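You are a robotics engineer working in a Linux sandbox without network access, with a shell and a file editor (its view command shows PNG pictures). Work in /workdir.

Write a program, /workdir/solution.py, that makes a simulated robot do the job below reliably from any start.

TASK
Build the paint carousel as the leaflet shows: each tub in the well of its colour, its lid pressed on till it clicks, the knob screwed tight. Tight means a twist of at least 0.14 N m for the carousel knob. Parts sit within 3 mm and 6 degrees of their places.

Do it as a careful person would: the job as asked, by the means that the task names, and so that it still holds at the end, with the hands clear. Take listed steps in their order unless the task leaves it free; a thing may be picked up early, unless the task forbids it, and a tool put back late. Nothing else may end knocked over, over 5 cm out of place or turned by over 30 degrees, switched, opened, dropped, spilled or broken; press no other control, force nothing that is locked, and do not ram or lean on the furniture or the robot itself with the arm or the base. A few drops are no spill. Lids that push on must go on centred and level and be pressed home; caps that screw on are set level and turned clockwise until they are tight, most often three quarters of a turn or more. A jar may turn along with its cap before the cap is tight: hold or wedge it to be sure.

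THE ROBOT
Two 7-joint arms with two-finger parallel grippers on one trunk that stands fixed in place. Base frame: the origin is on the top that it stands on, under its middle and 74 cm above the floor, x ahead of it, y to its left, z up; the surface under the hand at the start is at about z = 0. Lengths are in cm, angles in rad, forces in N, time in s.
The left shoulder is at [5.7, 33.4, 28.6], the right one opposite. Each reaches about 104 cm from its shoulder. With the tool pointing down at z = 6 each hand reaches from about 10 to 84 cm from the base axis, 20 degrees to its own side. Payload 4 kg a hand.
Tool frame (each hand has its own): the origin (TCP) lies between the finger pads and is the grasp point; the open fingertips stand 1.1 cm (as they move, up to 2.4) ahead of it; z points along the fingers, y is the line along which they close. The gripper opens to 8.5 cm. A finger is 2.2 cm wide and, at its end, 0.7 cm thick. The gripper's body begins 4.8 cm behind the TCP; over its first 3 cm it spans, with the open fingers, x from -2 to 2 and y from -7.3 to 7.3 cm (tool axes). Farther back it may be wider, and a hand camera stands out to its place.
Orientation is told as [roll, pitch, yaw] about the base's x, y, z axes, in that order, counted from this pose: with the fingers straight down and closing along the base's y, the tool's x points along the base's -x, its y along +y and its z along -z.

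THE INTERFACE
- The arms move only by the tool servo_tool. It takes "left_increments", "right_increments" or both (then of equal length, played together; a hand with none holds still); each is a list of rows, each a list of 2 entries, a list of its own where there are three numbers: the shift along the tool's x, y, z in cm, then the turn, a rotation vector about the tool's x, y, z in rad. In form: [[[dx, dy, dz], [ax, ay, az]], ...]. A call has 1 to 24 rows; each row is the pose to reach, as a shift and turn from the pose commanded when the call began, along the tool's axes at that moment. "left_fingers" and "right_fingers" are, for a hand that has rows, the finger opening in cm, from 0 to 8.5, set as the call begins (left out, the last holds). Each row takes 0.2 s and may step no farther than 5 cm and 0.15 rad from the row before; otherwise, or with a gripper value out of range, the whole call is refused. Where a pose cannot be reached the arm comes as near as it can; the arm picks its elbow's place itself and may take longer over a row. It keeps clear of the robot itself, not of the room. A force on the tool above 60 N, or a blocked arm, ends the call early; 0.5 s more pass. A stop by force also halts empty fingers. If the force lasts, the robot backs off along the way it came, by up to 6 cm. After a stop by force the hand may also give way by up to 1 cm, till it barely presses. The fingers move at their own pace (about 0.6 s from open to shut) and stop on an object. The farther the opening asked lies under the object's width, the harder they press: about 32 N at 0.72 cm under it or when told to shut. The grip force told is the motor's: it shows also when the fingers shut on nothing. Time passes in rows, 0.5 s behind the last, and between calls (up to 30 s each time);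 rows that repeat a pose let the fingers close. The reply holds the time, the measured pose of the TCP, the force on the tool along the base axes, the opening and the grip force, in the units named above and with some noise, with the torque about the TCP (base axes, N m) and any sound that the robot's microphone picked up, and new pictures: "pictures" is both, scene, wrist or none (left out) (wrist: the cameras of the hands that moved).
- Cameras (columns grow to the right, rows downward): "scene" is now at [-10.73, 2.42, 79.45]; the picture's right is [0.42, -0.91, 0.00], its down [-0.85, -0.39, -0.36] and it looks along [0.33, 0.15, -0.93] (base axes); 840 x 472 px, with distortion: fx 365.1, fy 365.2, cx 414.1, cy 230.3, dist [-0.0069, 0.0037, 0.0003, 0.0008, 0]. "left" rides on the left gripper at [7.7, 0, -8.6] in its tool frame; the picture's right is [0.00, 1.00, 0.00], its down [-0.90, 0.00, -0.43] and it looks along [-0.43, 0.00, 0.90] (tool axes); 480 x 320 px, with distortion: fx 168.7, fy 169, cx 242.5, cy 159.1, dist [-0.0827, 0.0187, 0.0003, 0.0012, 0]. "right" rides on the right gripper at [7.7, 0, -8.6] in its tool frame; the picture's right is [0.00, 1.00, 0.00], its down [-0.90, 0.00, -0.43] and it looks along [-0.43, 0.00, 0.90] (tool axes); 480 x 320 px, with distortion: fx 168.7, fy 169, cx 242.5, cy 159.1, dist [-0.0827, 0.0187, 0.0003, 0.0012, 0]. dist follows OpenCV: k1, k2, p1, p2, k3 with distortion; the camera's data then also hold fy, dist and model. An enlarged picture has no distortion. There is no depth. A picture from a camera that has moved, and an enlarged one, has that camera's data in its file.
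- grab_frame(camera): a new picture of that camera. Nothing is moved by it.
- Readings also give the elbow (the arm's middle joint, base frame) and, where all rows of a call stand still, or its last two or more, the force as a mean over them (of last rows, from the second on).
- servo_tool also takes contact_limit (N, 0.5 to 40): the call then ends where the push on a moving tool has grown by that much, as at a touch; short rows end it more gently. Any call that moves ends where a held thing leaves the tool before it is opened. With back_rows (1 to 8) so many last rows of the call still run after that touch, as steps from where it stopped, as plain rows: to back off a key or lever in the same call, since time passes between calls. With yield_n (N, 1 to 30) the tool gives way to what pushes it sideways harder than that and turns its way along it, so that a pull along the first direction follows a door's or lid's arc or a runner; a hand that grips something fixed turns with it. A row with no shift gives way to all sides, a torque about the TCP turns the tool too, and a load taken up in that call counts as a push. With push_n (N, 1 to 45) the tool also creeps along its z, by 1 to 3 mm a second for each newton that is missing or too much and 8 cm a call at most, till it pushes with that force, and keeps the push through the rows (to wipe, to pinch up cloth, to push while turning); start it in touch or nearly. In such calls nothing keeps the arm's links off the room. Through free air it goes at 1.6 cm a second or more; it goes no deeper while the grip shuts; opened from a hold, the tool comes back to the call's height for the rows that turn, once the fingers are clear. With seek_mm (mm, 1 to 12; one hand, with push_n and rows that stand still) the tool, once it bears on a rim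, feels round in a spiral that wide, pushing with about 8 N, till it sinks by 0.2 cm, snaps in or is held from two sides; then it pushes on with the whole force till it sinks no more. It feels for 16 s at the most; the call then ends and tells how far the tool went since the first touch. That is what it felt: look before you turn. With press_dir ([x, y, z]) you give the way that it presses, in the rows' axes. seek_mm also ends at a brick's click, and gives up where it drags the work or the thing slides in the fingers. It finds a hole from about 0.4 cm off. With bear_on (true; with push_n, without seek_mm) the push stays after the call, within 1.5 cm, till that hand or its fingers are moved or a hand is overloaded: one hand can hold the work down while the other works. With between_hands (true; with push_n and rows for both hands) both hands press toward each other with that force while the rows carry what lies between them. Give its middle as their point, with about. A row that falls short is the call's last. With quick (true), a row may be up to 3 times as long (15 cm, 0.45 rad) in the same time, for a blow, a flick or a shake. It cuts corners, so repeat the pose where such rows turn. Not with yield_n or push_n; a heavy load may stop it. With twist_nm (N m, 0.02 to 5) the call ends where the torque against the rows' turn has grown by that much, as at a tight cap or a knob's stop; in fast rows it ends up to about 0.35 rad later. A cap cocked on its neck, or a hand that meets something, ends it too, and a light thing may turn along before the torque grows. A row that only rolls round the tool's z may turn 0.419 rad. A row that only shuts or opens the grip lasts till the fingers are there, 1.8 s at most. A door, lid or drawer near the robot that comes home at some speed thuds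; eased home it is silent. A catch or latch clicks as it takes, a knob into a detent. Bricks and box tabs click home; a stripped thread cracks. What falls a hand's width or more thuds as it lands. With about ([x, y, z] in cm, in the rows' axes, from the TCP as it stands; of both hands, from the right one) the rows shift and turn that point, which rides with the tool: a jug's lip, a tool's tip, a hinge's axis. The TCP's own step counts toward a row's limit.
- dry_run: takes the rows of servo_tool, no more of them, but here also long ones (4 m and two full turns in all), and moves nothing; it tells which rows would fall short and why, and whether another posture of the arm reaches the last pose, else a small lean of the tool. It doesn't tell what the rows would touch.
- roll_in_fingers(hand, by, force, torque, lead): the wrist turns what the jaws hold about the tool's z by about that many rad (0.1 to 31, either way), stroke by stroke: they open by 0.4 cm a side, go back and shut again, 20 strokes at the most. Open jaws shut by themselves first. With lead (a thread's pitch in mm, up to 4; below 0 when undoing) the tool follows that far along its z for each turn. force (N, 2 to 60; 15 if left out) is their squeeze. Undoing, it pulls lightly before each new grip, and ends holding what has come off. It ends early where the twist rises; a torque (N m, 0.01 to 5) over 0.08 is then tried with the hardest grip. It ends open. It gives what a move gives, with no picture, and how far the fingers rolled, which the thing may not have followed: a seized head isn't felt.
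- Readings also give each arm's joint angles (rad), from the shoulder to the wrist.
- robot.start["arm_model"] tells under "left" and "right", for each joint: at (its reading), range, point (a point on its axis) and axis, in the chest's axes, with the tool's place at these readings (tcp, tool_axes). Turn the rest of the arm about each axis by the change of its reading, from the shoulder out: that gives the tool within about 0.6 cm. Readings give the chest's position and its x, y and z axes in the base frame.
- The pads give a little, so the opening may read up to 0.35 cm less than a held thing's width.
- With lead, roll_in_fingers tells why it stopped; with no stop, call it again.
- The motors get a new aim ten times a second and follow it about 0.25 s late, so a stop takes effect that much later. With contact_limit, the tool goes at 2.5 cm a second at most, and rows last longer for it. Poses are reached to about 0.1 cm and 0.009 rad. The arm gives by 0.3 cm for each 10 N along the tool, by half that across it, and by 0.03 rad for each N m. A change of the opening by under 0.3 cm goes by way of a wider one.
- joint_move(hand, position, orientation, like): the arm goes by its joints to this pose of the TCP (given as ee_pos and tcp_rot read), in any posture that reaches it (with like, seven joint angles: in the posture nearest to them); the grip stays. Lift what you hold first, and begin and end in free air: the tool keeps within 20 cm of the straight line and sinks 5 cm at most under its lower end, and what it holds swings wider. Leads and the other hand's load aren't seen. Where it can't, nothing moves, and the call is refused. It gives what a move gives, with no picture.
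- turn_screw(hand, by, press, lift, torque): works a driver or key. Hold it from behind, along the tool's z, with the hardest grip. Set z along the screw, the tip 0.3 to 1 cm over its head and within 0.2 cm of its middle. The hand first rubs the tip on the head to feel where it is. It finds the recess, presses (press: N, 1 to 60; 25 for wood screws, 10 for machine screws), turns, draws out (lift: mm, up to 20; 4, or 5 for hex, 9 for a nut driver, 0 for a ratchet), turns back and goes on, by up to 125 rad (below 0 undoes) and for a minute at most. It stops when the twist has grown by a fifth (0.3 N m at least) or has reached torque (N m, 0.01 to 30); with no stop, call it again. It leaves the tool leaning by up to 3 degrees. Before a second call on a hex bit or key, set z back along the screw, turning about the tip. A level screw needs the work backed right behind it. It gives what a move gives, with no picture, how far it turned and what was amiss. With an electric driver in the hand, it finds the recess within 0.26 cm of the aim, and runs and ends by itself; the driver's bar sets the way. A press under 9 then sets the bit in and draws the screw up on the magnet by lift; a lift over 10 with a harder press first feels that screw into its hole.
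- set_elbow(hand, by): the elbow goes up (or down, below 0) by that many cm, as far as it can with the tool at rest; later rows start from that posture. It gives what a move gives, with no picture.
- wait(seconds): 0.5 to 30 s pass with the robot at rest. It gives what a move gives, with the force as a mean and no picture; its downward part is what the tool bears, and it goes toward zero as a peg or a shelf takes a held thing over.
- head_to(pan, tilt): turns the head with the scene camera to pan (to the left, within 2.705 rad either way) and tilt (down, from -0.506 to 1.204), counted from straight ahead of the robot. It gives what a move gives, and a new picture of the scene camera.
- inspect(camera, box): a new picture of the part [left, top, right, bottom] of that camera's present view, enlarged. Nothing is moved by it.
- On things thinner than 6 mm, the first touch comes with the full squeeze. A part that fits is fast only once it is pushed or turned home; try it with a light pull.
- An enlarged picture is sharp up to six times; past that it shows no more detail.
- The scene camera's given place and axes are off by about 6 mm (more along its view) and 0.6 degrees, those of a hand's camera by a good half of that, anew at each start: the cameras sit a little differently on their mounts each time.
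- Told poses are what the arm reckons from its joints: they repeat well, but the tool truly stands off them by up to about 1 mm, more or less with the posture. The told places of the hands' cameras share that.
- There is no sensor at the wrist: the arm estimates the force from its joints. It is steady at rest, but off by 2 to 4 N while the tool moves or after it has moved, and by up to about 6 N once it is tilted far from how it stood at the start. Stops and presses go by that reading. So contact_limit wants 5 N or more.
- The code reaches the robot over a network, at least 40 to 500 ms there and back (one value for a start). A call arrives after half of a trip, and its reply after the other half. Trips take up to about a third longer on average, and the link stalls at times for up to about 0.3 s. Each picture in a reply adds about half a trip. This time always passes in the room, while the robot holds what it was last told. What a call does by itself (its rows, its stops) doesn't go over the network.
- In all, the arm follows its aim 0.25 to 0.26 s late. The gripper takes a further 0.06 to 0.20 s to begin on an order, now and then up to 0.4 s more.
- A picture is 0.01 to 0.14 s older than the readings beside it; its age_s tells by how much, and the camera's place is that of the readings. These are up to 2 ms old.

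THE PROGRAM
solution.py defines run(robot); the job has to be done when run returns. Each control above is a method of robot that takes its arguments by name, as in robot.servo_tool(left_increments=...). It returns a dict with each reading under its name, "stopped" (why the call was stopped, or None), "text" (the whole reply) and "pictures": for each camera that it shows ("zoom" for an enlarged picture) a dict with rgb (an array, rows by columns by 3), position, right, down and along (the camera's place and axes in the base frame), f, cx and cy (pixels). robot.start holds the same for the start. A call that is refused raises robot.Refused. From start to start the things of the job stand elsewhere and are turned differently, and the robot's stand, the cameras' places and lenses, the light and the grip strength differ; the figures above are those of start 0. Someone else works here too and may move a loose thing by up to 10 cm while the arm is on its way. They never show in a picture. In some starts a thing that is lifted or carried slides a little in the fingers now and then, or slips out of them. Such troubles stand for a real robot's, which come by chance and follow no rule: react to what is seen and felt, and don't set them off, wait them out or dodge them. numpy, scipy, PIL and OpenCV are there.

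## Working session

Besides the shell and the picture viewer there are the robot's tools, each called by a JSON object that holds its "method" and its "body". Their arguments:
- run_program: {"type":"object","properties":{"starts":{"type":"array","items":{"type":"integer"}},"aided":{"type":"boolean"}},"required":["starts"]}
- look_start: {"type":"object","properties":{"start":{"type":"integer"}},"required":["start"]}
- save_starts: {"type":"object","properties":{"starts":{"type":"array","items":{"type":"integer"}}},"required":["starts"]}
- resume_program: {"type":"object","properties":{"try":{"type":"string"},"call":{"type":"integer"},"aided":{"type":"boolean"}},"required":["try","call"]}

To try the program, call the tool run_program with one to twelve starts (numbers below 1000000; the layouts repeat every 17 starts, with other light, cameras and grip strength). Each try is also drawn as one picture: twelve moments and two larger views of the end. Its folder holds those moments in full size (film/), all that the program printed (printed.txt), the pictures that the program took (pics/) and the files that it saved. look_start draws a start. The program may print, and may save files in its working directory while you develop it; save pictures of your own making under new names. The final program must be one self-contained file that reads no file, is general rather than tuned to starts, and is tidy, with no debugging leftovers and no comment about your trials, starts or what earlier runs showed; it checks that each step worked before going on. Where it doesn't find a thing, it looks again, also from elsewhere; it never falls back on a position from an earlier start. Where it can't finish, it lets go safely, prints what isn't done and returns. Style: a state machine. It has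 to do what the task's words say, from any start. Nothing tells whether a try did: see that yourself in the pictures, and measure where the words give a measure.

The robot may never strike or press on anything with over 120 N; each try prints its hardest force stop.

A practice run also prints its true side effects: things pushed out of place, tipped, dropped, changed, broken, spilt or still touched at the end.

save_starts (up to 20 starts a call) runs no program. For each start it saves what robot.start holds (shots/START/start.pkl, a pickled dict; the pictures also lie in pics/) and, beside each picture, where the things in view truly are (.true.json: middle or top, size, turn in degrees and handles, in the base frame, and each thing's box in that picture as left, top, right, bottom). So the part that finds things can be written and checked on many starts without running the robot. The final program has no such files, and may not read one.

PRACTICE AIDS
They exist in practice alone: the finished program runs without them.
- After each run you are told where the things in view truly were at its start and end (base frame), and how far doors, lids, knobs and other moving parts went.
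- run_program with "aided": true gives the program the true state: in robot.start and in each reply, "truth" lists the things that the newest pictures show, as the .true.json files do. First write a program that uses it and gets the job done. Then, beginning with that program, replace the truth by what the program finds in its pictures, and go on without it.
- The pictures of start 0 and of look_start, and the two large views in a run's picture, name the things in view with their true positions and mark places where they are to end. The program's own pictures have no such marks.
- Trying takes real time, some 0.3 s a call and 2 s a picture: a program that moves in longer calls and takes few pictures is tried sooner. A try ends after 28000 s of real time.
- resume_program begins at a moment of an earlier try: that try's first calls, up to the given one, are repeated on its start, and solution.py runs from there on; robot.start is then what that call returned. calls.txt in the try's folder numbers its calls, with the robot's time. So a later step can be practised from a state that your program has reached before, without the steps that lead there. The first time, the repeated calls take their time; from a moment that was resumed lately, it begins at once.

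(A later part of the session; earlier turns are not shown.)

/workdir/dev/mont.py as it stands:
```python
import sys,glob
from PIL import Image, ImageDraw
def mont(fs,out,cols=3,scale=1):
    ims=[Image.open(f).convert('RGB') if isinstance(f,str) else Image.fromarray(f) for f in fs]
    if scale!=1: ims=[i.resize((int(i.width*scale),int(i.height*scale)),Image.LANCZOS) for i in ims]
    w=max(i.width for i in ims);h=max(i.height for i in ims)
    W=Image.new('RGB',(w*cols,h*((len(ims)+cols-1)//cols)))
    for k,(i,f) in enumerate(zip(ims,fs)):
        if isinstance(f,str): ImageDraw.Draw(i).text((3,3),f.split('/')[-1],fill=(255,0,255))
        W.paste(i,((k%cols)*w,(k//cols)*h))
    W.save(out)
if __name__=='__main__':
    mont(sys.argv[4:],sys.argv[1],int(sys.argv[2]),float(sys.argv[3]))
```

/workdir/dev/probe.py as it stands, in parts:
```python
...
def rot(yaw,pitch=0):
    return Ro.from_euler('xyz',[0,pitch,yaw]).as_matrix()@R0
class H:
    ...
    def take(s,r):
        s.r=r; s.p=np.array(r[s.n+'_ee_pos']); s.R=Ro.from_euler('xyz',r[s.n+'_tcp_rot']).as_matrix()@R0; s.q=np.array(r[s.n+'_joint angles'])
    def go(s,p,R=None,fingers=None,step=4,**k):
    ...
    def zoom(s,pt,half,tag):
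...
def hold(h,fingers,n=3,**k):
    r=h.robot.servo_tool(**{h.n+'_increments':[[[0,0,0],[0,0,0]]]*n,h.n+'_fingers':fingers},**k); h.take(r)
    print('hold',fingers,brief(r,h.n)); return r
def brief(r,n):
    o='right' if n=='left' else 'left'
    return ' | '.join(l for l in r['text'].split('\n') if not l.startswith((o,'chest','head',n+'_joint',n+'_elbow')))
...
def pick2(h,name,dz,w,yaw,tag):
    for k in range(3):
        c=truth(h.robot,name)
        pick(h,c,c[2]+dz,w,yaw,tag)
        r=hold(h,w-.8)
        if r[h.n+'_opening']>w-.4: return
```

View /workdir/pics/a.png

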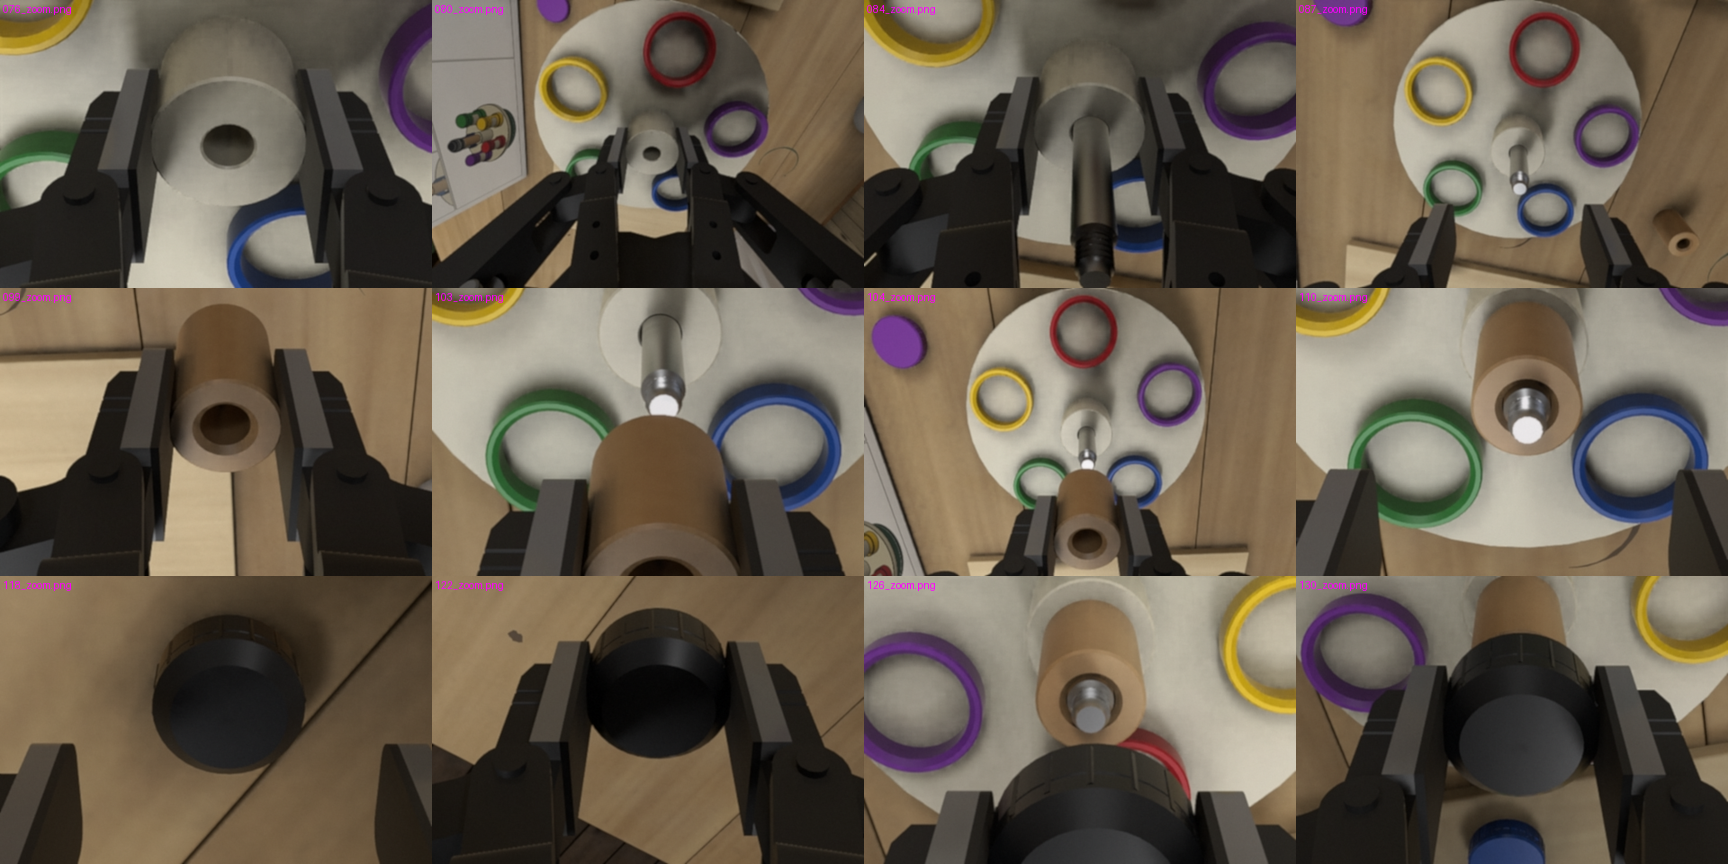

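```bash
cd /workdir; cat dev/probe.py > solution.py; cat >> solution.py <<'E'
def st(robot,names=('knob','foot','turntable','grip')):
    print('   ',[(t['name'],t['centre'],t['yaw'],t['tilt']) for t in robot.grab_frame(camera='left')['truth'] if any(n in t['name'] for n in names)])
def run(robot):
    if 'left_ee_pos' not in robot.start: robot.start=robot.wait(seconds=.5)
    L=H(robot,'left'); R=H(robot,'right')
    F=np.array([35.8,3.7,0])
    for k in range(4):
        r=robot.servo_tool(left_increments=[[[0,0,0],[0,0,.1*i]] for i in range(1,13)],push_n=10,twist_nm=.25); L.take(r)
        print(brief(r,'left')); st(robot)
        if r['stopped']: break
    for k in range(3):
        r=robot.roll_in_fingers(hand='left',by=6.28,force=30,torque=0.2,lead=1.5); L.take(r)
        print(brief(r,'left')); st(robot)
        if r['stopped']: break
E
```

```text
(no output)
```

{"method": "resume_program", "body": {"try": "005_start3", "call": 106, "aided": true}}

```text
start 3: the program ran to its end; ended at 263 s after 14 calls; force stops 0; side effects: none; picture: runs/006_start3/film.png
truly, at the start (base frame, cm): carousel foot middle [35.8, 3.7, 5.5], turned 145.0 degrees; bearing ring middle [15.4, 18.1, 0.6], turned 111.0 degrees; carousel turntable middle [37.6, 23.9, 2.7], turned -1.0 degrees; red paint tub middle [31.9, -31.4, 1.9], turned 96.0 degrees; yellow paint tub middle [39.9, -10.9, 2.8], turned 120.0 degrees; green paint tub middle [29.0, -18.5, 2.8], turned -17.0 degrees; blue paint tub middle [15.8, -25.3, 1.9], turned 46.0 degrees; purple paint tub middle [44.1, -30.8, 1.9], turned 128.0 degrees; carrying grip middle [20.8, 9.4, 1.8], turned -36.0 degrees; red tub lid middle [10.0, -13.8, 0.6], turned -157.0 degrees; yellow tub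 lid middle [37.6, -19.1, 1.5], turned 9.0 degrees; green tub lid middle [61.7, -21.0, 0.6], turned -130.0 degrees; blue tub lid middle [32.2, -10.7, 1.5], turned -56.0 degrees; purple tub lid middle [48.8, -2.1, 0.6], turned 121.0 degrees; carousel knob middle [28.2, 44.0, 0.9], turned 64.0 degrees; yellow painting shirt middle [38.9, -43.0, 3.3], its own corners (two of the hem, then the upper outer ends) [[30.5, -43.9, 0.2], [37.5, -42.6, 0.1], [43.4, -52.7, 0.1], [32.9, -35.6, 0.1]], the middle of its top edge [47.6, -45.6, 0.2], 21% lying open
truly, at the end (base frame, cm): carousel foot middle [35.8, 3.7, 5.5], turned 145.0 degrees; carousel turntable middle [35.8, 3.7, 4.7], turned -2.0 degrees; red paint tub middle [31.9, -31.4, 1.9], turned 96.0 degrees; yellow paint tub middle [39.9, -10.9, 2.8], turned 120.0 degrees; green paint tub middle [29.0, -18.5, 2.8], turned -17.0 degrees; blue paint tub middle [15.8, -25.3, 1.9], turned 46.0 degrees; purple paint tub middle [44.1, -30.8, 1.9], turned 128.0 degrees; carrying grip middle [35.8, 3.7, 8.3], turned -43.0 degrees; red tub lid middle [10.0, -13.8, 0.6], turned -157.0 degrees; yellow tub lid middle [37.6, -19.1, 1.5], turned 9.0 degrees; green tub lid middle [61.7, -21.0, 0.6], turned -130.0 degrees; blue tub lid middle [32.2, -10.7, 1.5], turned -56.0 degrees; purple tub lid middle [48.8, -2.1, 0.6], turned 121.0 degrees; carousel knob middle [35.8, 3.7, 11.4], turned -81.0 degrees; paint tub board middle [36.5, -17.5, 0.5], turned -90.0 degrees; carousel leaflet middle [62.7, 5.1, 13.3], turned -90.0 degrees
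, 0), ('carrying grip', [35.8, 3.7, 8.3], -43.0, 0), ('carousel knob', [35.8, 3.7, 11.9], 57.0, 0)]
time: 159.5 | left_ee_pos: [35.75, 3.67, 13.61] | left_tcp_rot: [0.0, 0.004, 0.901] | left_wrist_force: [-2.8, 1.1, 9.5] | left_wrist_torque: [-0.17, 0.19, 0.2] | left_opening: 3.19 | left_grasp_force: 29.2 | left joints allow a turn about the tool's z of: [2.618, -5.585]
    [('carousel foot', [35.8, 3.7, 5.5], 145.0, 0), ('carousel turntable', [35.8, 3.7, 4.7], -2.0, 0), ('carrying grip', [35.8, 3.7, 8.3], -43.0, 0), ('carousel knob', [35.8, 3.7, 11.8], -12.0, 0)]
time: 162.8 | left_ee_pos: [35.75, 3.69, 13.58] | left_tcp_rot: [-0.003, 0.002, -0.297] | left_wrist_force: [-3.9, -0.1, 8.6] | left_wrist_torque: [-0.2, 0.14, 0.1] | left_opening: 3.19 | left_grasp_force: 29.5 | left joints allow a turn about the tool's z of: [1.396, -6.283]
    [('carousel foot', [35.8, 3.7, 5.5], 145.0, 0), ('carousel turntable', [35.8, 3.7, 4.7], -2.0, 0), ('carrying grip', [35.8, 3.7, 8.3], -43.0, 0), ('carousel knob', [35.8, 3.7, 11.8], -80.0, 0)]
time: 196.0 | left_ee_pos: [35.76, 3.67, 13.54] | left_tcp_rot: [0.002, -0.007, -0.304] | left_wrist_force: [-0.2, 2.2, -0.6] | left_mean force: [-0.11, 2.35, -0.49] | left_wrist_torque: [-0.4, 0.09, 0.19] | left_opening: 4.81 | left_grasp_force: 0.1 | fingers rolled: 6.283 | strokes: 3
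    [('carousel foot', [35.8, 3.7, 5.5], 145.0, 0), ('carousel turntable', [35.8, 3.7, 4.7], -2.0, 0), ('carrying grip', [35.8, 3.7, 8.3], -43.0, 0), ('carousel knob', [35.8, 3.7, 11.7], -81.0, 0)]
time: 229.3 | left_ee_pos: [35.72, 3.68, 13.41] | left_tcp_rot: [-0.007, -0.011, -0.298] | left_wrist_force: [-0.8, 2.0, 1.3] | left_mean force: [-0.76, 2.04, 1.25] | left_wrist_torque: [-0.28, -0.13, 0.13] | left_opening: 4.81 | left_grasp_force: 0.1 | fingers rolled: 6.283 | strokes: 3
    [('carousel foot', [35.8, 3.7, 5.5], 145.0, 0), ('carousel turntable', [35.8, 3.7, 4.7], -2.0, 0), ('carrying grip', [35.8, 3.7, 8.3], -43.0, 0), ('carousel knob', [35.8, 3.7, 11.6], -81.0, 0)]
time: 262.6 | left_ee_pos: [35.77, 3.71, 13.26] | left_tcp_rot: [-0.012, -0.01, -0.3] | left_wrist_force: [0.5, 2.2, 1.0] | left_mean force: [0.38, 2.28, 1.22] | left_wrist_torque: [-0.38, 0.11, 0.03] | left_opening: 4.81 | left_grasp_force: 0.1 | fingers rolled: 6.283 | strokes: 3
    [('carousel foot', [35.8, 3.7, 5.5], 145.0, 0), ('carousel turntable', [35.8, 3.7, 4.7], -2.0, 0), ('carrying grip', [35.8, 3.7, 8.3], -43.0, 0), ('carousel knob', [35.8, 3.7, 11.4], -81.0, 0)]
```

```bash
cd /workdir; tail -3 runs/006_start3/calls.txt; cat >> dev/probe.py <<'E'
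def st(robot,names=('knob','foot','turntable','grip'),cam='left'):
    print('   ',[(t['name'].split()[-1],t['centre'],t['yaw'],t['tilt']) for t in robot.grab_frame(camera=cam)['truth'] if any(n in t['name'] for n in names)])
E
cat dev/probe.py > solution.py; cat >> solution.py <<'E'
def run(robot):
    if 'left_ee_pos' not in robot.start: robot.start=robot.wait(seconds=.5)
    L=H(robot,'left'); R=H(robot,'right')
    for k in range(5):
        r=robot.roll_in_fingers(hand='left',by=6.28,force=30,torque=0.2,lead=1.25); L.take(r)
        print(brief(r,'left')); st(robot)
        if r['stopped'] or r['fingers rolled']<6: break
    print({k:v for k,v in r.items() if k not in('truth','text') and not k.startswith(('left','right'))})
E
```

```text
118 229.4 s grab_frame
119 262.6 s roll_in_fingers
120 262.7 s grab_frame
```

{"method": "resume_program", "body": {"try": "006_start3", "call": 119, "aided": true}}

```text
start 3: the program ran to its end; ended at 355 s after 6 calls; force stops 0; side effects: none; picture: runs/007_start3/film.png
truly, at the start (base frame, cm): carousel foot middle [35.8, 3.7, 5.5], turned 145.0 degrees; bearing ring middle [15.4, 18.1, 0.6], turned 111.0 degrees; carousel turntable middle [37.6, 23.9, 2.7], turned -1.0 degrees; red paint tub middle [31.9, -31.4, 1.9], turned 96.0 degrees; yellow paint tub middle [39.9, -10.9, 2.8], turned 120.0 degrees; green paint tub middle [29.0, -18.5, 2.8], turned -17.0 degrees; blue paint tub middle [15.8, -25.3, 1.9], turned 46.0 degrees; purple paint tub middle [44.1, -30.8, 1.9], turned 128.0 degrees; carrying grip middle [20.8, 9.4, 1.8], turned -36.0 degrees; red tub lid middle [10.0, -13.8, 0.6], turned -157.0 degrees; yellow tub lid middle [37.6, -19.1, 1.5], turned 9.0 degrees; green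 tub lid middle [61.7, -21.0, 0.6], turned -130.0 degrees; blue tub lid middle [32.2, -10.7, 1.5], turned -56.0 degrees; purple tub lid middle [48.8, -2.1, 0.6], turned 121.0 degrees; carousel knob middle [28.2, 44.0, 0.9], turned 64.0 degrees; yellow painting shirt middle [38.9, -43.0, 3.3], its own corners (two of the hem, then the upper outer ends) [[30.5, -43.9, 0.2], [37.5, -42.6, 0.1], [43.4, -52.7, 0.1], [32.9, -35.6, 0.1]], the middle of its top edge [47.6, -45.6, 0.2], 21% lying open
truly, at the end (base frame, cm): carousel foot middle [35.8, 3.7, 5.5], turned 145.0 degrees; carousel turntable middle [35.8, 3.7, 4.7], turned -2.0 degrees; red paint tub middle [31.9, -31.4, 1.9], turned 96.0 degrees; yellow paint tub middle [39.9, -10.9, 2.8], turned 120.0 degrees; green paint tub middle [29.0, -18.5, 2.8], turned -17.0 degrees; blue paint tub middle [15.8, -25.3, 1.9], turned 46.0 degrees; purple paint tub middle [44.1, -30.8, 1.9], turned 128.0 degrees; carrying grip middle [35.8, 3.7, 8.3], turned -43.0 degrees; red tub lid middle [10.0, -13.8, 0.6], turned -157.0 degrees; yellow tub lid middle [37.6, -19.1, 1.5], turned 9.0 degrees; green tub lid middle [61.7, -21.0, 0.6], turned -130.0 degrees; blue tub lid middle [32.2, -10.7, 1.5], turned -56.0 degrees; purple tub lid middle [48.8, -2.1, 0.6], turned 121.0 degrees; carousel knob middle [35.8, 3.7, 11.2], turned -165.0 degrees; paint tub board middle [36.5, -17.5, 0.5], turned -90.0 degrees; carousel leaflet middle [62.7, 5.1, 13.3], turned -90.0 degrees
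time: 295.6 | left_ee_pos: [35.79, 3.7, 13.24] | left_tcp_rot: [-0.021, -0.016, -0.295] | left_wrist_force: [-0.5, 1.4, 1.3] | left_mean force: [-0.52, 1.23, 1.44] | left_wrist_torque: [-0.26, -0.02, 0.06] | left_opening: 4.81 | left_grasp_force: 0.0 | fingers rolled: 6.283 | strokes: 3
    [('foot', [35.8, 3.7, 5.5], 145.0, 0), ('turntable', [35.8, 3.7, 4.7], -2.0, 0), ('grip', [35.8, 3.7, 8.3], -43.0, 0), ('knob', [35.8, 3.7, 11.3], -81.0, 0)]
time: 330.2 | left_ee_pos: [35.83, 3.69, 13.16] | left_tcp_rot: [-0.021, -0.014, -0.293] | left_wrist_force: [0.3, 1.8, 0.7] | left_mean force: [-0.05, 2.29, 0.61] | left_wrist_torque: [-0.15, 0.07, 0.04] | left_opening: 4.81 | left_grasp_force: 0.0 | fingers rolled: 6.283 | strokes: 3
    [('foot', [35.8, 3.7, 5.5], 145.0, 0), ('turntable', [35.8, 3.7, 4.7], -2.0, 0), ('grip', [35.8, 3.7, 8.3], -43.0, 0), ('knob', [35.8, 3.7, 11.2], -81.0, 0)]
time: 355.0 | left_ee_pos: [35.74, 3.72, 13.13] | left_tcp_rot: [-0.01, 0.017, 1.492] | left_wrist_force: [-1.1, 1.9, 1.3] | left_mean force: [-1.15, 1.9, 1.31] | left_wrist_torque: [-0.35, -0.1, -0.03] | left_opening: 4.77 | left_grasp_force: 0.0 | fingers rolled: 1.274 | strokes: 3 | stopped: the twist at the wrist rose to the torque asked for
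    [('foot', [35.8, 3.7, 5.5], 145.0, 0), ('turntable', [35.8, 3.7, 4.7], -2.0, 0), ('grip', [35.8, 3.7, 8.3], -43.0, 0), ('knob', [35.8, 3.7, 11.2], -165.0, 0)]
{'stopped': 'the twist at the wrist rose to the torque asked for', 'time': 355.0, 'chest position': [-0.01, 0.02, 28.57], 'chest axes': [[1.0, 0.0, 0.0], [0.0, 1.0, 0.0], [0.0, 0.0, 1.0]], 'head pan, tilt': [0.171, 1.126], 'fingers rolled': 1.274, 'strokes': 3, 'pictures': {}}
```

```bash
cd /workdir; tail -3 runs/007_start3/calls.txt; cat dev/probe.py > solution.py; cat >> solution.py <<'E'
def run(robot):
    robot.start=robot.wait(seconds=.5)
    L=H(robot,'left'); R=H(robot,'right')
    r=robot.joint_move(hand='left',position=[35.8,3.7,18],orientation=[0,0,3.0],like=[0.8,0.4,0,1.8,0,1,0]); L.take(r); L.cp,L.cR=np.array([35.8,3.7,18]),rot(3.)
    L.go([35.8,3.7,12.8],rot(2.9))
    def tz():
        v=[robot.wait(seconds=.5) for i in range(3)]
        return [x['left_wrist_torque'][2] for x in v], v[-1]['left_tcp_rot'][2]
    print(tz())
    hold(L,2.4); print(tz())
    for k in range(1,13):
        L.go([35.8,3.7,12.8],rot(2.9-.025*k)); print(k,tz()); st(robot,('knob','foot'))
    hold(L,5); print(tz()); hold(L,2.4); print(tz())
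    for tq in (.2,.3,.4,.5,.7,1.):
        r=robot.servo_tool(left_increments=[[[0,0,0],[0,0,0]]]*6+[[[0,0,0],[0,0,.02*i]] for i in range(1,19)],push_n=20,twist_nm=tq); L.take(r)
        print(tq,brief(r,'left')); st(robot,('knob','foot'))
        hold(L,5); print(tz()); hold(L,2.4)
E
```

```text
123 330.5 s grab_frame
124 355.0 s roll_in_fingers
125 355.2 s grab_frame
```

{"method": "resume_program", "body": {"try": "007_start3", "call": 124, "aided": true}}

```text
start 3: the program ran to its end; ended at 515 s after 120 calls; force stops 0; side effects: pc wheel is still touched; pc grip is still touched; pc knob is still touched; picture: runs/008_start3/film.png
truly, at the start (base frame, cm): carousel foot middle [35.8, 3.7, 5.5], turned 145.0 degrees; bearing ring middle [15.4, 18.1, 0.6], turned 111.0 degrees; carousel turntable middle [37.6, 23.9, 2.7], turned -1.0 degrees; red paint tub middle [31.9, -31.4, 1.9], turned 96.0 degrees; yellow paint tub middle [39.9, -10.9, 2.8], turned 120.0 degrees; green paint tub middle [29.0, -18.5, 2.8], turned -17.0 degrees; blue paint tub middle [15.8, -25.3, 1.9], turned 46.0 degrees; purple paint tub middle [44.1, -30.8, 1.9], turned 128.0 degrees; carrying grip middle [20.8, 9.4, 1.8], turned -36.0 degrees; red tub lid middle [10.0, -13.8, 0.6], turned -157.0 degrees; yellow tub lid middle [37.6, -19.1, 1.5], turned 9.0 degrees; green tub lid middle [61.7, -21.0, 0.6], turned -130.0 degrees; blue tub lid middle [32.2, -10.7, 1.5], turned -56.0 degrees; purple tub lid middle [48.8, -2.1, 0.6], turned 121.0 degrees; carousel knob middle [28.2, 44.0, 0.9], turned 64.0 degrees; yellow painting shirt middle [38.9, -43.0, 3.3], its own corners (two of the hem, then the upper outer ends) [[30.5, -43.9, 0.2], [37.5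, -42.6, 0.1], [43.4, -52.7, 0.1], [32.9, -35.6, 0.1]], the middle of its top edge [47.6, -45.6, 0.2], 21% lying open
truly, at the end (base frame, cm): carousel foot middle [35.8, 3.7, 5.5], turned 144.0 degrees; carousel turntable middle [35.8, 3.7, 4.7], turned -14.0 degrees; red paint tub middle [31.9, -31.4, 1.9], turned 96.0 degrees; yellow paint tub middle [39.9, -10.9, 2.8], turned 120.0 degrees; green paint tub middle [29.0, -18.5, 2.8], turned -17.0 degrees; blue paint tub middle [15.8, -25.3, 1.9], turned 46.0 degrees; purple paint tub middle [44.1, -30.8, 1.9], turned 128.0 degrees; carrying grip middle [35.8, 3.7, 8.3], turned -59.0 degrees; red tub lid middle [10.0, -13.8, 0.6], turned -157.0 degrees; yellow tub lid middle [37.6, -19.1, 1.5], turned 9.0 degrees; green tub lid middle [61.7, -21.0, 0.6], turned -130.0 degrees; blue tub lid middle [32.2, -10.7, 1.5], turned -56.0 degrees; purple tub lid middle [48.8, -2.1, 0.6], turned 121.0 degrees; carousel knob middle [35.8, 3.7, 11.2], turned -166.0 degrees; paint tub board middle [36.5, -17.5, 0.5], turned -90.0 degrees; carousel leaflet middle [62.7, 5.1, 13.3], turned -90.0 degrees
0.01], 1.812)
hold 2.4 time: 488.7 | left_ee_pos: [35.93, 3.06, 9.87] | left_tcp_rot: [-0.009, 0.014, 1.812] | left_wrist_force: [-0.7, 2.0, 1.9] | left_mean force: [-0.5, 1.93, 1.77] | left_wrist_torque: [-0.41, 0.0, 0.02] | left_opening: 3.13 | left_grasp_force: 29.1 | left joints allow a turn about the tool's z of: [3.491, -4.712]
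0.7 time: 493.0 | left_ee_pos: [35.91, 2.89, 8.82] | left_tcp_rot: [-0.004, 0.012, 1.695] | left_wrist_force: [0.1, 2.3, 2.7] | left_wrist_torque: [-0.32, 0.13, 0.0] | left_opening: 3.04 | left_grasp_force: 25.3 | left joints allow a turn about the tool's z of: [3.491, -4.712] | stopped in row 14 (left hand): the torque grew by the amount asked; the commanded pose is now the measured one
    [('foot', [35.8, 3.7, 5.5], 144.0, 0), ('knob', [35.8, 3.7, 11.2], -166.0, 0)]
hold 5 time: 494.7 | left_ee_pos: [35.91, 2.89, 8.82] | left_tcp_rot: [-0.004, 0.012, 1.697] | left_wrist_force: [0.4, 2.8, 2.1] | left_mean force: [0.41, 2.63, 2.27] | left_wrist_torque: [-0.43, 0.06, 0.05] | left_opening: 4.96 | left_grasp_force: 0.1 | left joints allow a turn about the tool's z of: [3.491, -4.712]
([0.08, 0.06, 0.07], 1.697)
hold 2.4 time: 499.9 | left_ee_pos: [35.89, 2.89, 8.83] | left_tcp_rot: [0.0, 0.012, 1.695] | left_wrist_force: [0.5, 2.1, 1.2] | left_mean force: [0.17, 2.2, 1.46] | left_wrist_torque: [-0.33, 0.07, 0.11] | left_opening: 3.04 | left_grasp_force: 21.1 | left joints allow a turn about the tool's z of: [3.491, -4.712]
1.0 time: 507.4 | left_ee_pos: [35.59, 2.69, 8.8] | left_tcp_rot: [-0.004, 0.005, 1.356] | left_wrist_force: [-7.7, 3.3, 20.5] | left_wrist_torque: [-0.23, 0.36, 0.57] | left_opening: 3.09 | left_grasp_force: 21.3 | left joints allow a turn about the tool's z of: [3.142, -5.061]
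    [('foot', [35.8, 3.7, 5.5], 144.0, 0), ('knob', [35.8, 3.7, 11.2], -166.0, 0)]
hold 5 time: 509.7 | left_ee_pos: [35.58, 2.69, 8.8] | left_tcp_rot: [-0.003, 0.005, 1.354] | left_wrist_force: [1.1, 1.4, 0.7] | left_mean force: [1.32, 1.7, 0.53] | left_wrist_torque: [-0.27, 0.14, 0.02] | left_opening: 5.0 | left_grasp_force: 0.1 | left joints allow a turn about the tool's z of: [3.142, -5.061]
([0.01, -0.01, 0.0], 1.354)
hold 2.4 time: 515.0 | left_ee_pos: [35.55, 2.7, 8.81] | left_tcp_rot: [0.0, 0.004, 1.354] | left_wrist_force: [0.4, 2.3, -0.1] | left_mean force: [0.5, 2.19, 0.72] | left_wrist_torque: [-0.37, 0.1, -0.06] | left_opening: 3.09 | left_grasp_force: 20.0 | left joints allow a turn about the tool's z of: [3.142, -5.061]
```

```bash
cd /workdir; grep -v "^go\|^hold" runs/008_start3/printed.txt | sed 's/left_//g; s/left joints allow[^|]*//' | cut -c1-380
```

```text
([0.0, -0.01, 0.01], 2.901)
([0.02, 0.02, 0.02], 2.9)
1 ([0.24, 0.18, 0.13], 2.876)
    [('foot', [35.8, 3.7, 5.5], 145.0, 0), ('knob', [35.8, 3.7, 11.2], -166.0, 0)]
2 ([0.21, 0.17, 0.15], 2.85)
    [('foot', [35.8, 3.7, 5.5], 145.0, 0), ('knob', [35.8, 3.7, 11.2], -166.0, 0)]
3 ([0.25, 0.21, 0.15], 2.826)
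    [('foot', [35.8, 3.7, 5.5], 145.0, 0), ('knob', [35.8, 3.7, 11.2], -166.0, 0)]
4 ([0.23, 0.18, 0.15], 2.799)
    [('foot', [35.8, 3.7, 5.5], 145.0, 0), ('knob', [35.8, 3.7, 11.2], -166.0, 0)]
5 ([0.33, 0.31, 0.28], 2.782)
    [('foot', [35.8, 3.7, 5.5], 145.0, 0), ('knob', [35.8, 3.7, 11.2], -166.0, 0)]
6 ([0.3, 0.33, 0.25], 2.757)
    [('foot', [35.8, 3.7, 5.5], 145.0, 0), ('knob', [35.8, 3.7, 11.2], -166.0, 0)]
7 ([0.39, 0.37, 0.38], 2.73)
    [('foot', [35.8, 3.7, 5.5], 145.0, 0), ('knob', [35.8, 3.7, 11.2], -166.0, 0)]
8 ([0.38, 0.35, 0.34], 2.707)
    [('foot', [35.8, 3.7, 5.5], 144.0, 0), ('knob', [35.8, 3.7, 11.2], -166.0, 0)]
9 ([0.27, 0.26, 0.25], 2.679)
    [('foot', [35.8, 3.7, 5.5], 144.0, 0), ('knob', [35.8, 3.7, 11.2], -166.0, 0)]
10 ([0.23, 0.22, 0.2], 2.655)
    [('foot', [35.8, 3.7, 5.5], 144.0, 0), ('knob', [35.8, 3.7, 11.2], -166.0, 0)]
11 ([0.22, 0.23, 0.17], 2.629)
    [('foot', [35.8, 3.7, 5.5], 144.0, 0), ('knob', [35.8, 3.7, 11.2], -166.0, 0)]
12 ([0.22, 0.12, 0.08], 2.604)
    [('foot', [35.8, 3.7, 5.5], 144.0, 0), ('knob', [35.8, 3.7, 11.2], -166.0, 0)]
([0.02, 0.01, -0.01], 2.604)
([-0.01, -0.01, -0.01], 2.604)
0.2 time: 439.9 | ee_pos: [35.82, 3.67, 12.68] | tcp_rot: [-0.002, 0.004, 2.587] | wrist_force: [-1.3, 1.1, 0.7] | wrist_torque: [-0.24, -0.12, -0.15] | opening: 3.15 | grasp_force: 29.0 | | stopped in row 9 (left hand): the torque grew by the amount asked; the commanded pose is now the measured one
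    [('foot', [35.8, 3.7, 5.5], 144.0, 0), ('knob', [35.8, 3.7, 11.2], -166.0, 0)]
([-0.03, -0.02, -0.06], 2.587)
0.3 time: 450.2 | ee_pos: [35.89, 3.6, 12.4] | tcp_rot: [-0.002, 0.01, 2.531] | wrist_force: [-0.6, 2.0, 1.6] | wrist_torque: [-0.41, 0.04, 0.05] | opening: 3.15 | grasp_force: 29.9 | | stopped in row 10 (left hand): the torque grew by the amount asked; the commanded pose is now the measured one
    [('foot', [35.8, 3.7, 5.5], 144.0, 0), ('knob', [35.8, 3.7, 11.2], -166.0, 0)]
([0.04, 0.04, 0.06], 2.531)
0.4 time: 465.0 | ee_pos: [36.0, 3.35, 10.99] | tcp_rot: [-0.007, 0.017, 2.171] | wrist_force: [0.0, -0.8, 17.2] | wrist_torque: [-0.14, 0.4, 0.02] | opening: 3.13 | grasp_force: 28.1 | 
    [('foot', [35.8, 3.7, 5.5], 144.0, 0), ('knob', [35.8, 3.7, 11.2], -166.0, 0)]
([-0.02, -0.05, -0.05], 2.171)
0.5 time: 480.7 | ee_pos: [35.93, 3.07, 9.87] | tcp_rot: [-0.011, 0.014, 1.812] | wrist_force: [-3.5, -0.2, 16.0] | wrist_torque: [-0.24, 0.22, 0.08] | opening: 3.15 | grasp_force: 29.3 | 
    [('foot', [35.8, 3.7, 5.5], 144.0, 0), ('knob', [35.8, 3.7, 11.2], -166.0, 0)]
([0.03, 0.02, 0.01], 1.812)
0.7 time: 493.0 | ee_pos: [35.91, 2.89, 8.82] | tcp_rot: [-0.004, 0.012, 1.695] | wrist_force: [0.1, 2.3, 2.7] | wrist_torque: [-0.32, 0.13, 0.0] | opening: 3.04 | grasp_force: 25.3 | | stopped in row 14 (left hand): the torque grew by the amount asked; the commanded pose is now the measured one
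    [('foot', [35.8, 3.7, 5.5], 144.0, 0), ('knob', [35.8, 3.7, 11.2], -166.0, 0)]
([0.08, 0.06, 0.07], 1.697)
1.0 time: 507.4 | ee_pos: [35.59, 2.69, 8.8] | tcp_rot: [-0.004, 0.005, 1.356] | wrist_force: [-7.7, 3.3, 20.5] | wrist_torque: [-0.23, 0.36, 0.57] | opening: 3.09 | grasp_force: 21.3 | 
    [('foot', [35.8, 3.7, 5.5], 144.0, 0), ('knob', [35.8, 3.7, 11.2], -166.0, 0)]
([0.01, -0.01, 0.0], 1.354)
```

```bash
cd /workdir; cat dev/probe.py > solution.py; cat >> solution.py <<'E'
def run(robot):
    robot.start=robot.wait(seconds=.5)
    L=H(robot,'left'); R=H(robot,'right')
    F=np.array([35.8,3.7,0])
    r=robot.joint_move(hand='left',position=[35.8,3.7,20],orientation=[0,0,3.0],like=[0.8,0.4,0,1.8,0,1,0]); L.take(r); L.cp,L.cR=np.array([35.8,3.7,20]),rot(3.)
    for i,yaw in enumerate((4.5,3,1.5,0.3)):
        L.go([35.8,3.7,16],rot(yaw),fingers=8.5); L.zoom(F+[0,0,4],9.5,f'car{i}'); L.zoom(F+[0,0,11],3,f'knobon{i}')
    for col,a,yaw in (('yellow',-92+72,np.radians(-20+180)),('blue',-92+216,np.radians(124))):
        a=np.radians(a); W=F+5.8*np.array([np.cos(a),np.sin(a),0])
        pick2(L,col+' paint tub' if col=='yellow' else 'green paint tub',.1,3.2,1.5,col+'tub')
        L.go(W+[0,0,20],rot(yaw)); L.go(W+[0,0,13]); L.zoom(W+[0,0,4.5],3,col+'well_over')
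        L.go(W+[0,0,9.5]); r=L.go(W+[0,0,7],step=.2,contact_limit=8); print(brief(r,'left'))
        hold(L,5); L.go(W+[0,0,13]); L.zoom(W+[0,0,6],3,col+'tub_in'); st(robot,('tub','turnt'))
        pick2(L,col+' tub lid',-.4,3.5,1.5,col+'lid')
        L.go(W+[0,0,20],rot(yaw)); L.go(W+[0,0,14]); L.zoom(W+[0,0,7],3,col+'lid_over')
        L.go(W+[0,0,10.5]); r=L.go(W+[0,0,8],step=.15,contact_limit=6); print(brief(r,'left')); st(robot,(col,'turnt'))
        if col=='blue':
            r=L.go(W+[0,0,8],step=.1,contact_limit=20); print(brief(r,'left')); st(robot,(col,'turnt'))
        hold(L,5); L.go(W+[0,0,13]); L.zoom(W+[0,0,7],3,col+'lid_set'); st(robot,(col,'turnt'))
        hold(L,0); L.go(W+[0,0,11.2]); r=L.go(W+[0,0,9],step=.15,contact_limit=5); print(brief(r,'left'))
        for n in (10,15,20,25,30):
            r=hold(L,0,n=8,push_n=n); st(robot,(col,'turnt','foot'))
        L.cp=L.p
        L.go(W+[0,0,13],fingers=8.5); L.zoom(W+[0,0,7],3,col+'lid_on'); st(robot,(col,'turnt'))
E
```

```text
(no output)
```

{"method": "resume_program", "body": {"try": "007_start3", "call": 124, "aided": true}}

```text
start 3: the program ran to its end; ended at 522 s after 134 calls; force stops 0; side effects: none; picture: runs/009_start3/film.png
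truly, at the start (base frame, cm): carousel foot middle [35.8, 3.7, 5.5], turned 145.0 degrees; bearing ring middle [15.4, 18.1, 0.6], turned 111.0 degrees; carousel turntable middle [37.6, 23.9, 2.7], turned -1.0 degrees; red paint tub middle [31.9, -31.4, 1.9], turned 96.0 degrees; yellow paint tub middle [39.9, -10.9, 2.8], turned 120.0 degrees; green paint tub middle [29.0, -18.5, 2.8], turned -17.0 degrees; blue paint tub middle [15.8, -25.3, 1.9], turned 46.0 degrees; purple paint tub middle [44.1, -30.8, 1.9], turned 128.0 degrees; carrying grip middle [20.8, 9.4, 1.8], turned -36.0 degrees; red tub lid middle [10.0, -13.8, 0.6], turned -157.0 degrees; yellow tub lid middle [37.6, -19.1, 1.5], turned 9.0 degrees; green tub lid middle [61.7, -21.0, 0.6], turned -130.0 degrees; blue tub lid middle [32.2, -10.7, 1.5], turned -56.0 degrees; purple tub lid middle [48.8, -2.1, 0.6], turned 121.0 degrees; carousel knob middle [28.2, 44.0, 0.9], turned 64.0 degrees; yellow painting shirt middle [38.9, -43.0, 3.3], its own corners (two of the hem, then the upper outer ends) [[30.5, -43.9, 0.2], [37.5, -42.6, 0.1], [43.4, -52.7, 0.1], [32.9, -35.6, 0.1]], the middle of its top edge [47.6, -45.6, 0.2], 21% lying open
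truly, at the end (base frame, cm): carousel foot middle [35.8, 3.6, 5.5], turned 145.0 degrees; carousel turntable middle [35.8, 3.6, 4.7], turned -3.0 degrees; red paint tub middle [31.9, -31.4, 1.9], turned 96.0 degrees; yellow paint tub middle [41.2, 1.6, 5.6], turned -167.0 degrees; green paint tub middle [32.6, 8.4, 5.6], turned 23.0 degrees; blue paint tub middle [15.8, -25.3, 1.9], turned 46.0 degrees; purple paint tub middle [44.1, -30.8, 1.9], turned 128.0 degrees; carrying grip middle [35.8, 3.6, 8.3], turned -42.0 degrees; red tub lid middle [10.0, -13.8, 0.6], turned -157.0 degrees; yellow tub lid middle [41.2, 1.6, 7.5], turned 83.0 degrees; green tub lid middle [61.7, -21.0, 0.6], turned -130.0 degrees; blue tub lid middle [32.7, 8.4, 7.4], turned -17.0 degrees; purple tub lid middle [48.8, -2.1, 0.6], turned 121.0 degrees; carousel knob middle [35.8, 3.6, 11.2], turned -165.0 degrees; carousel part board middle [34.9, 28.2, 0.5], turned -91.0 degrees; yellow painting shirt middle [38.9, -43.0, 3.3], its own corners (two of the hem, then the upper outer ends) [[30.5, -43.9, 0.2], [37.5, -42.6, 0.1], [43.4, -52.7, 0.1], [32.9, -35.6, 0.1]], the middle of its top edge [47.6, -45.6, 0.2], 21% lying open
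14, -4.538]
    [('foot', [35.8, 3.7, 5.5], 145.0, 0), ('turntable', [35.8, 3.7, 4.7], -2.0, 2), ('tub', [15.8, -25.3, 1.9], 46.0, 0), ('lid', [32.6, 8.4, 7.3], -18.0, 0)]
hold 0 time: 512.3 | left_ee_pos: [32.54, 8.59, 10.22] | left_tcp_rot: [0.002, 0.004, 2.164] | left_wrist_force: [-1.1, 4.2, 15.6] | left_mean force: [-0.86, 4.07, 14.5] | left_wrist_torque: [-0.39, 0.17, 0.0] | left_opening: 0.0 | left_grasp_force: 20.3 | left joints allow a turn about the tool's z of: [4.014, -4.538]
    [('foot', [35.8, 3.7, 5.5], 145.0, 0), ('turntable', [35.8, 3.7, 4.7], -3.0, 2), ('tub', [15.8, -25.3, 1.9], 46.0, 0), ('lid', [32.6, 8.4, 7.3], -18.0, 0)]
hold 0 time: 514.8 | left_ee_pos: [32.56, 8.6, 10.21] | left_tcp_rot: [0.002, 0.005, 2.164] | left_wrist_force: [-1.9, 5.4, 20.0] | left_mean force: [-1.94, 5.23, 19.72] | left_wrist_torque: [-0.4, 0.13, -0.03] | left_opening: 0.0 | left_grasp_force: 19.6 | left joints allow a turn about the tool's z of: [4.014, -4.538]
    [('foot', [35.8, 3.7, 5.5], 145.0, 0), ('turntable', [35.8, 3.7, 4.7], -3.0, 2), ('tub', [15.8, -25.3, 1.9], 46.0, 0), ('lid', [32.7, 8.5, 7.3], -18.0, 0)]
hold 0 time: 517.3 | left_ee_pos: [32.58, 8.61, 10.2] | left_tcp_rot: [0.0, 0.005, 2.164] | left_wrist_force: [-2.8, 5.8, 24.6] | left_mean force: [-2.88, 5.84, 24.32] | left_wrist_torque: [-0.33, 0.15, -0.02] | left_opening: 0.0 | left_grasp_force: 20.0 | left joints allow a turn about the tool's z of: [4.014, -4.538]
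    [('foot', [35.8, 3.7, 5.5], 145.0, 0), ('turntable', [35.8, 3.6, 4.7], -3.0, 2), ('tub', [15.8, -25.3, 1.9], 46.0, 0), ('lid', [32.7, 8.5, 7.3], -18.0, 0)]
hold 0 time: 519.9 | left_ee_pos: [32.63, 8.6, 10.18] | left_tcp_rot: [0.0, 0.005, 2.164] | left_wrist_force: [-3.8, 6.2, 29.8] | left_mean force: [-3.92, 6.46, 29.53] | left_wrist_torque: [-0.23, 0.14, -0.02] | left_opening: 0.0 | left_grasp_force: 20.0 | left joints allow a turn about the tool's z of: [4.014, -4.538]
    [('foot', [35.8, 3.6, 5.5], 145.0, 0), ('turntable', [35.8, 3.6, 4.7], -3.0, 2), ('tub', [15.8, -25.3, 1.9], 46.0, 0), ('lid', [32.7, 8.5, 7.3], -18.0, 1)]
go left [32.557  8.508 13.   ] err [-0.087 -0.068 -1.24 ] [ 0.    -0.002  0.002] q [ 0.794  0.4    0.065  2.07  -0.04   0.668  0.274] t 521.6 None [0.3, 1.2, -0.1] 8.53
bluelid_on [191, 139, 290, 205] 4.78 times; it has an f, cx and cy of its own (320, 480, 3) 0.49272704124450684
    [('turntable', [35.8, 3.6, 4.7], -3.0, 0), ('tub', [15.8, -25.3, 1.9], 46.0, 0), ('lid', [32.7, 8.4, 7.4], -17.0, 1)]
```

```bash
cd /workdir; grep -v "^go\|times" runs/009_start3/printed.txt | sed 's/left_//g; s/left joints allow[^|]*//; s/tcp_rot[^|]*|//; s/wrist_[^|]*|//g; s/the commanded.*//' | cut -c1-330 | head -22;  python3 dev/mont.py pics/a.png 4 0.9 $(ls runs/009_start3/pics/*zoom.png | tail -24| head -13 | sed '3d')
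```

```text
{'name': 'yellow paint tub', 'centre': [39.9, -10.9, 2.8], 'size': [3.2, 3.2, 3.8], 'yaw': 120.0, 'tilt': 0, 'foot_top_z': [0.9, 4.7]}
hold 2.4000000000000004 time: 384.6 | ee_pos: [39.94, -10.92, 5.28] |   mean force: [-0.46, 1.55, 2.48] |  opening: 3.13 | grasp_force: 29.2 | 
hold 2.4000000000000004 time: 388.3 | ee_pos: [39.94, -10.86, 20.0] |   mean force: [0.56, 0.43, -0.26] |  opening: 3.13 | grasp_force: 28.8 | 
time: 396.8 | ee_pos: [41.29, 1.69, 8.06] |    opening: 3.13 | grasp_force: 29.9 | | stopped in row 11 (left hand): the force on the tool changed by as much as was asked; 
hold 5 time: 398.5 | ee_pos: [41.29, 1.69, 8.06] |   mean force: [-0.66, 2.38, 1.7] |  opening: 5.04 | grasp_force: 0.0 | 
    [('turntable', [35.8, 3.7, 4.7], -2.0, 0), ('tub', [31.9, -31.4, 1.9], 96.0, 0), ('tub', [41.2, 1.7, 5.6], -166.0, 0), ('tub', [29.0, -18.5, 2.8], -17.0, 0), ('tub', [15.8, -25.3, 1.9], 46.0, 0), ('tub', [44.1, -30.8, 1.9], 128.0, 0), ('lid', [10.0, -13.8, 0.6], -157.0, 0), ('lid', [37.6, -19.1, 1.5], 9.0, 0), ('lid', [61.7,
{'name': 'yellow tub lid', 'centre': [37.6, -19.1, 1.5], 'size': [3.5, 3.5, 1.1], 'yaw': 9.0, 'tilt': 0, 'foot_top_z': [0.9, 2.0]}
hold 2.7 time: 411.8 | ee_pos: [37.68, -19.08, 3.46] |   mean force: [-0.17, 0.9, 2.33] |  opening: 3.44 | grasp_force: 29.3 | 
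hold 2.7 time: 416.5 | ee_pos: [37.64, -19.09, 19.96] |   mean force: [-0.72, 1.23, 1.02] |  opening: 3.44 | grasp_force: 29.5 | 
time: 424.2 | ee_pos: [41.24, 1.69, 9.51] |    opening: 3.44 | grasp_force: 29.4 | | stopped in row 10 (left hand): the force on the tool changed by as much as was asked; 
    [('turntable', [35.8, 3.7, 4.7], -2.0, 1), ('tub', [41.2, 1.7, 5.5], -166.0, 1), ('lid', [41.3, 1.7, 7.5], 83.0, 0)]
hold 5 time: 426.0 | ee_pos: [41.23, 1.7, 9.5] |   mean force: [-1.44, 1.31, 0.42] |  opening: 5.04 | grasp_force: 0.0 | 
    [('turntable', [35.7, 3.7, 4.7], -2.0, 0), ('tub', [41.2, 1.7, 5.6], -166.0, 0), ('lid', [41.1, 1.8, 7.6], 83.0, 0)]
hold 0 time: 429.0 | ee_pos: [41.2, 1.76, 12.94] |   mean force: [-0.92, 1.94, 0.71] |  opening: 0.0 | grasp_force: 24.1 | 
time: 432.2 | ee_pos: [41.33, 1.69, 10.45] |    opening: 0.0 | grasp_force: 20.2 | | stopped in row 8 (left hand): the force on the tool changed by as much as was asked; 
hold 0 time: 434.4 | ee_pos: [41.31, 1.66, 10.34] |   mean force: [0.1, 1.96, 8.62] |  opening: 0.0 | grasp_force: 20.1 | 
    [('foot', [35.8, 3.7, 5.5], 145.0, 0), ('turntable', [35.8, 3.7, 4.7], -3.0, 2), ('tub', [41.2, 1.7, 5.5], -166.0, 2), ('lid', [41.2, 1.7, 7.4], 83.0, 0)]
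hold 0 time: 437.0 | ee_pos: [41.34, 1.63, 10.25] |   mean force: [-0.48, 2.42, 13.95] |  opening: 0.0 | grasp_force: 19.9 | | heard: snap
    [('foot', [35.8, 3.7, 5.5], 145.0, 0), ('turntable', [35.8, 3.7, 4.7], -3.0, 2), ('tub', [41.2, 1.7, 5.5], -166.0, 2), ('lid', [41.2, 1.6, 7.3], 83.0, 0)]
hold 0 time: 439.5 | ee_pos: [41.37, 1.63, 10.23] |   mean force: [-1.75, 2.06, 19.21] |  opening: 0.0 | grasp_force: 20.4 | 
    [('foot', [35.8, 3.7, 5.5], 145.0, 0), ('turntable', [35.8, 3.7, 4.7], -3.0, 2), ('tub', [41.2, 1.6, 5.5], -166.0, 2), ('lid', [41.3, 1.6, 7.3], 83.0, 0)]
hold 0 time: 442.0 | ee_pos: [41.42, 1.57, 10.22] |   mean force: [-3.12, 3.58, 24.73] |  opening: 0.0 | grasp_force: 19.6 | 
```

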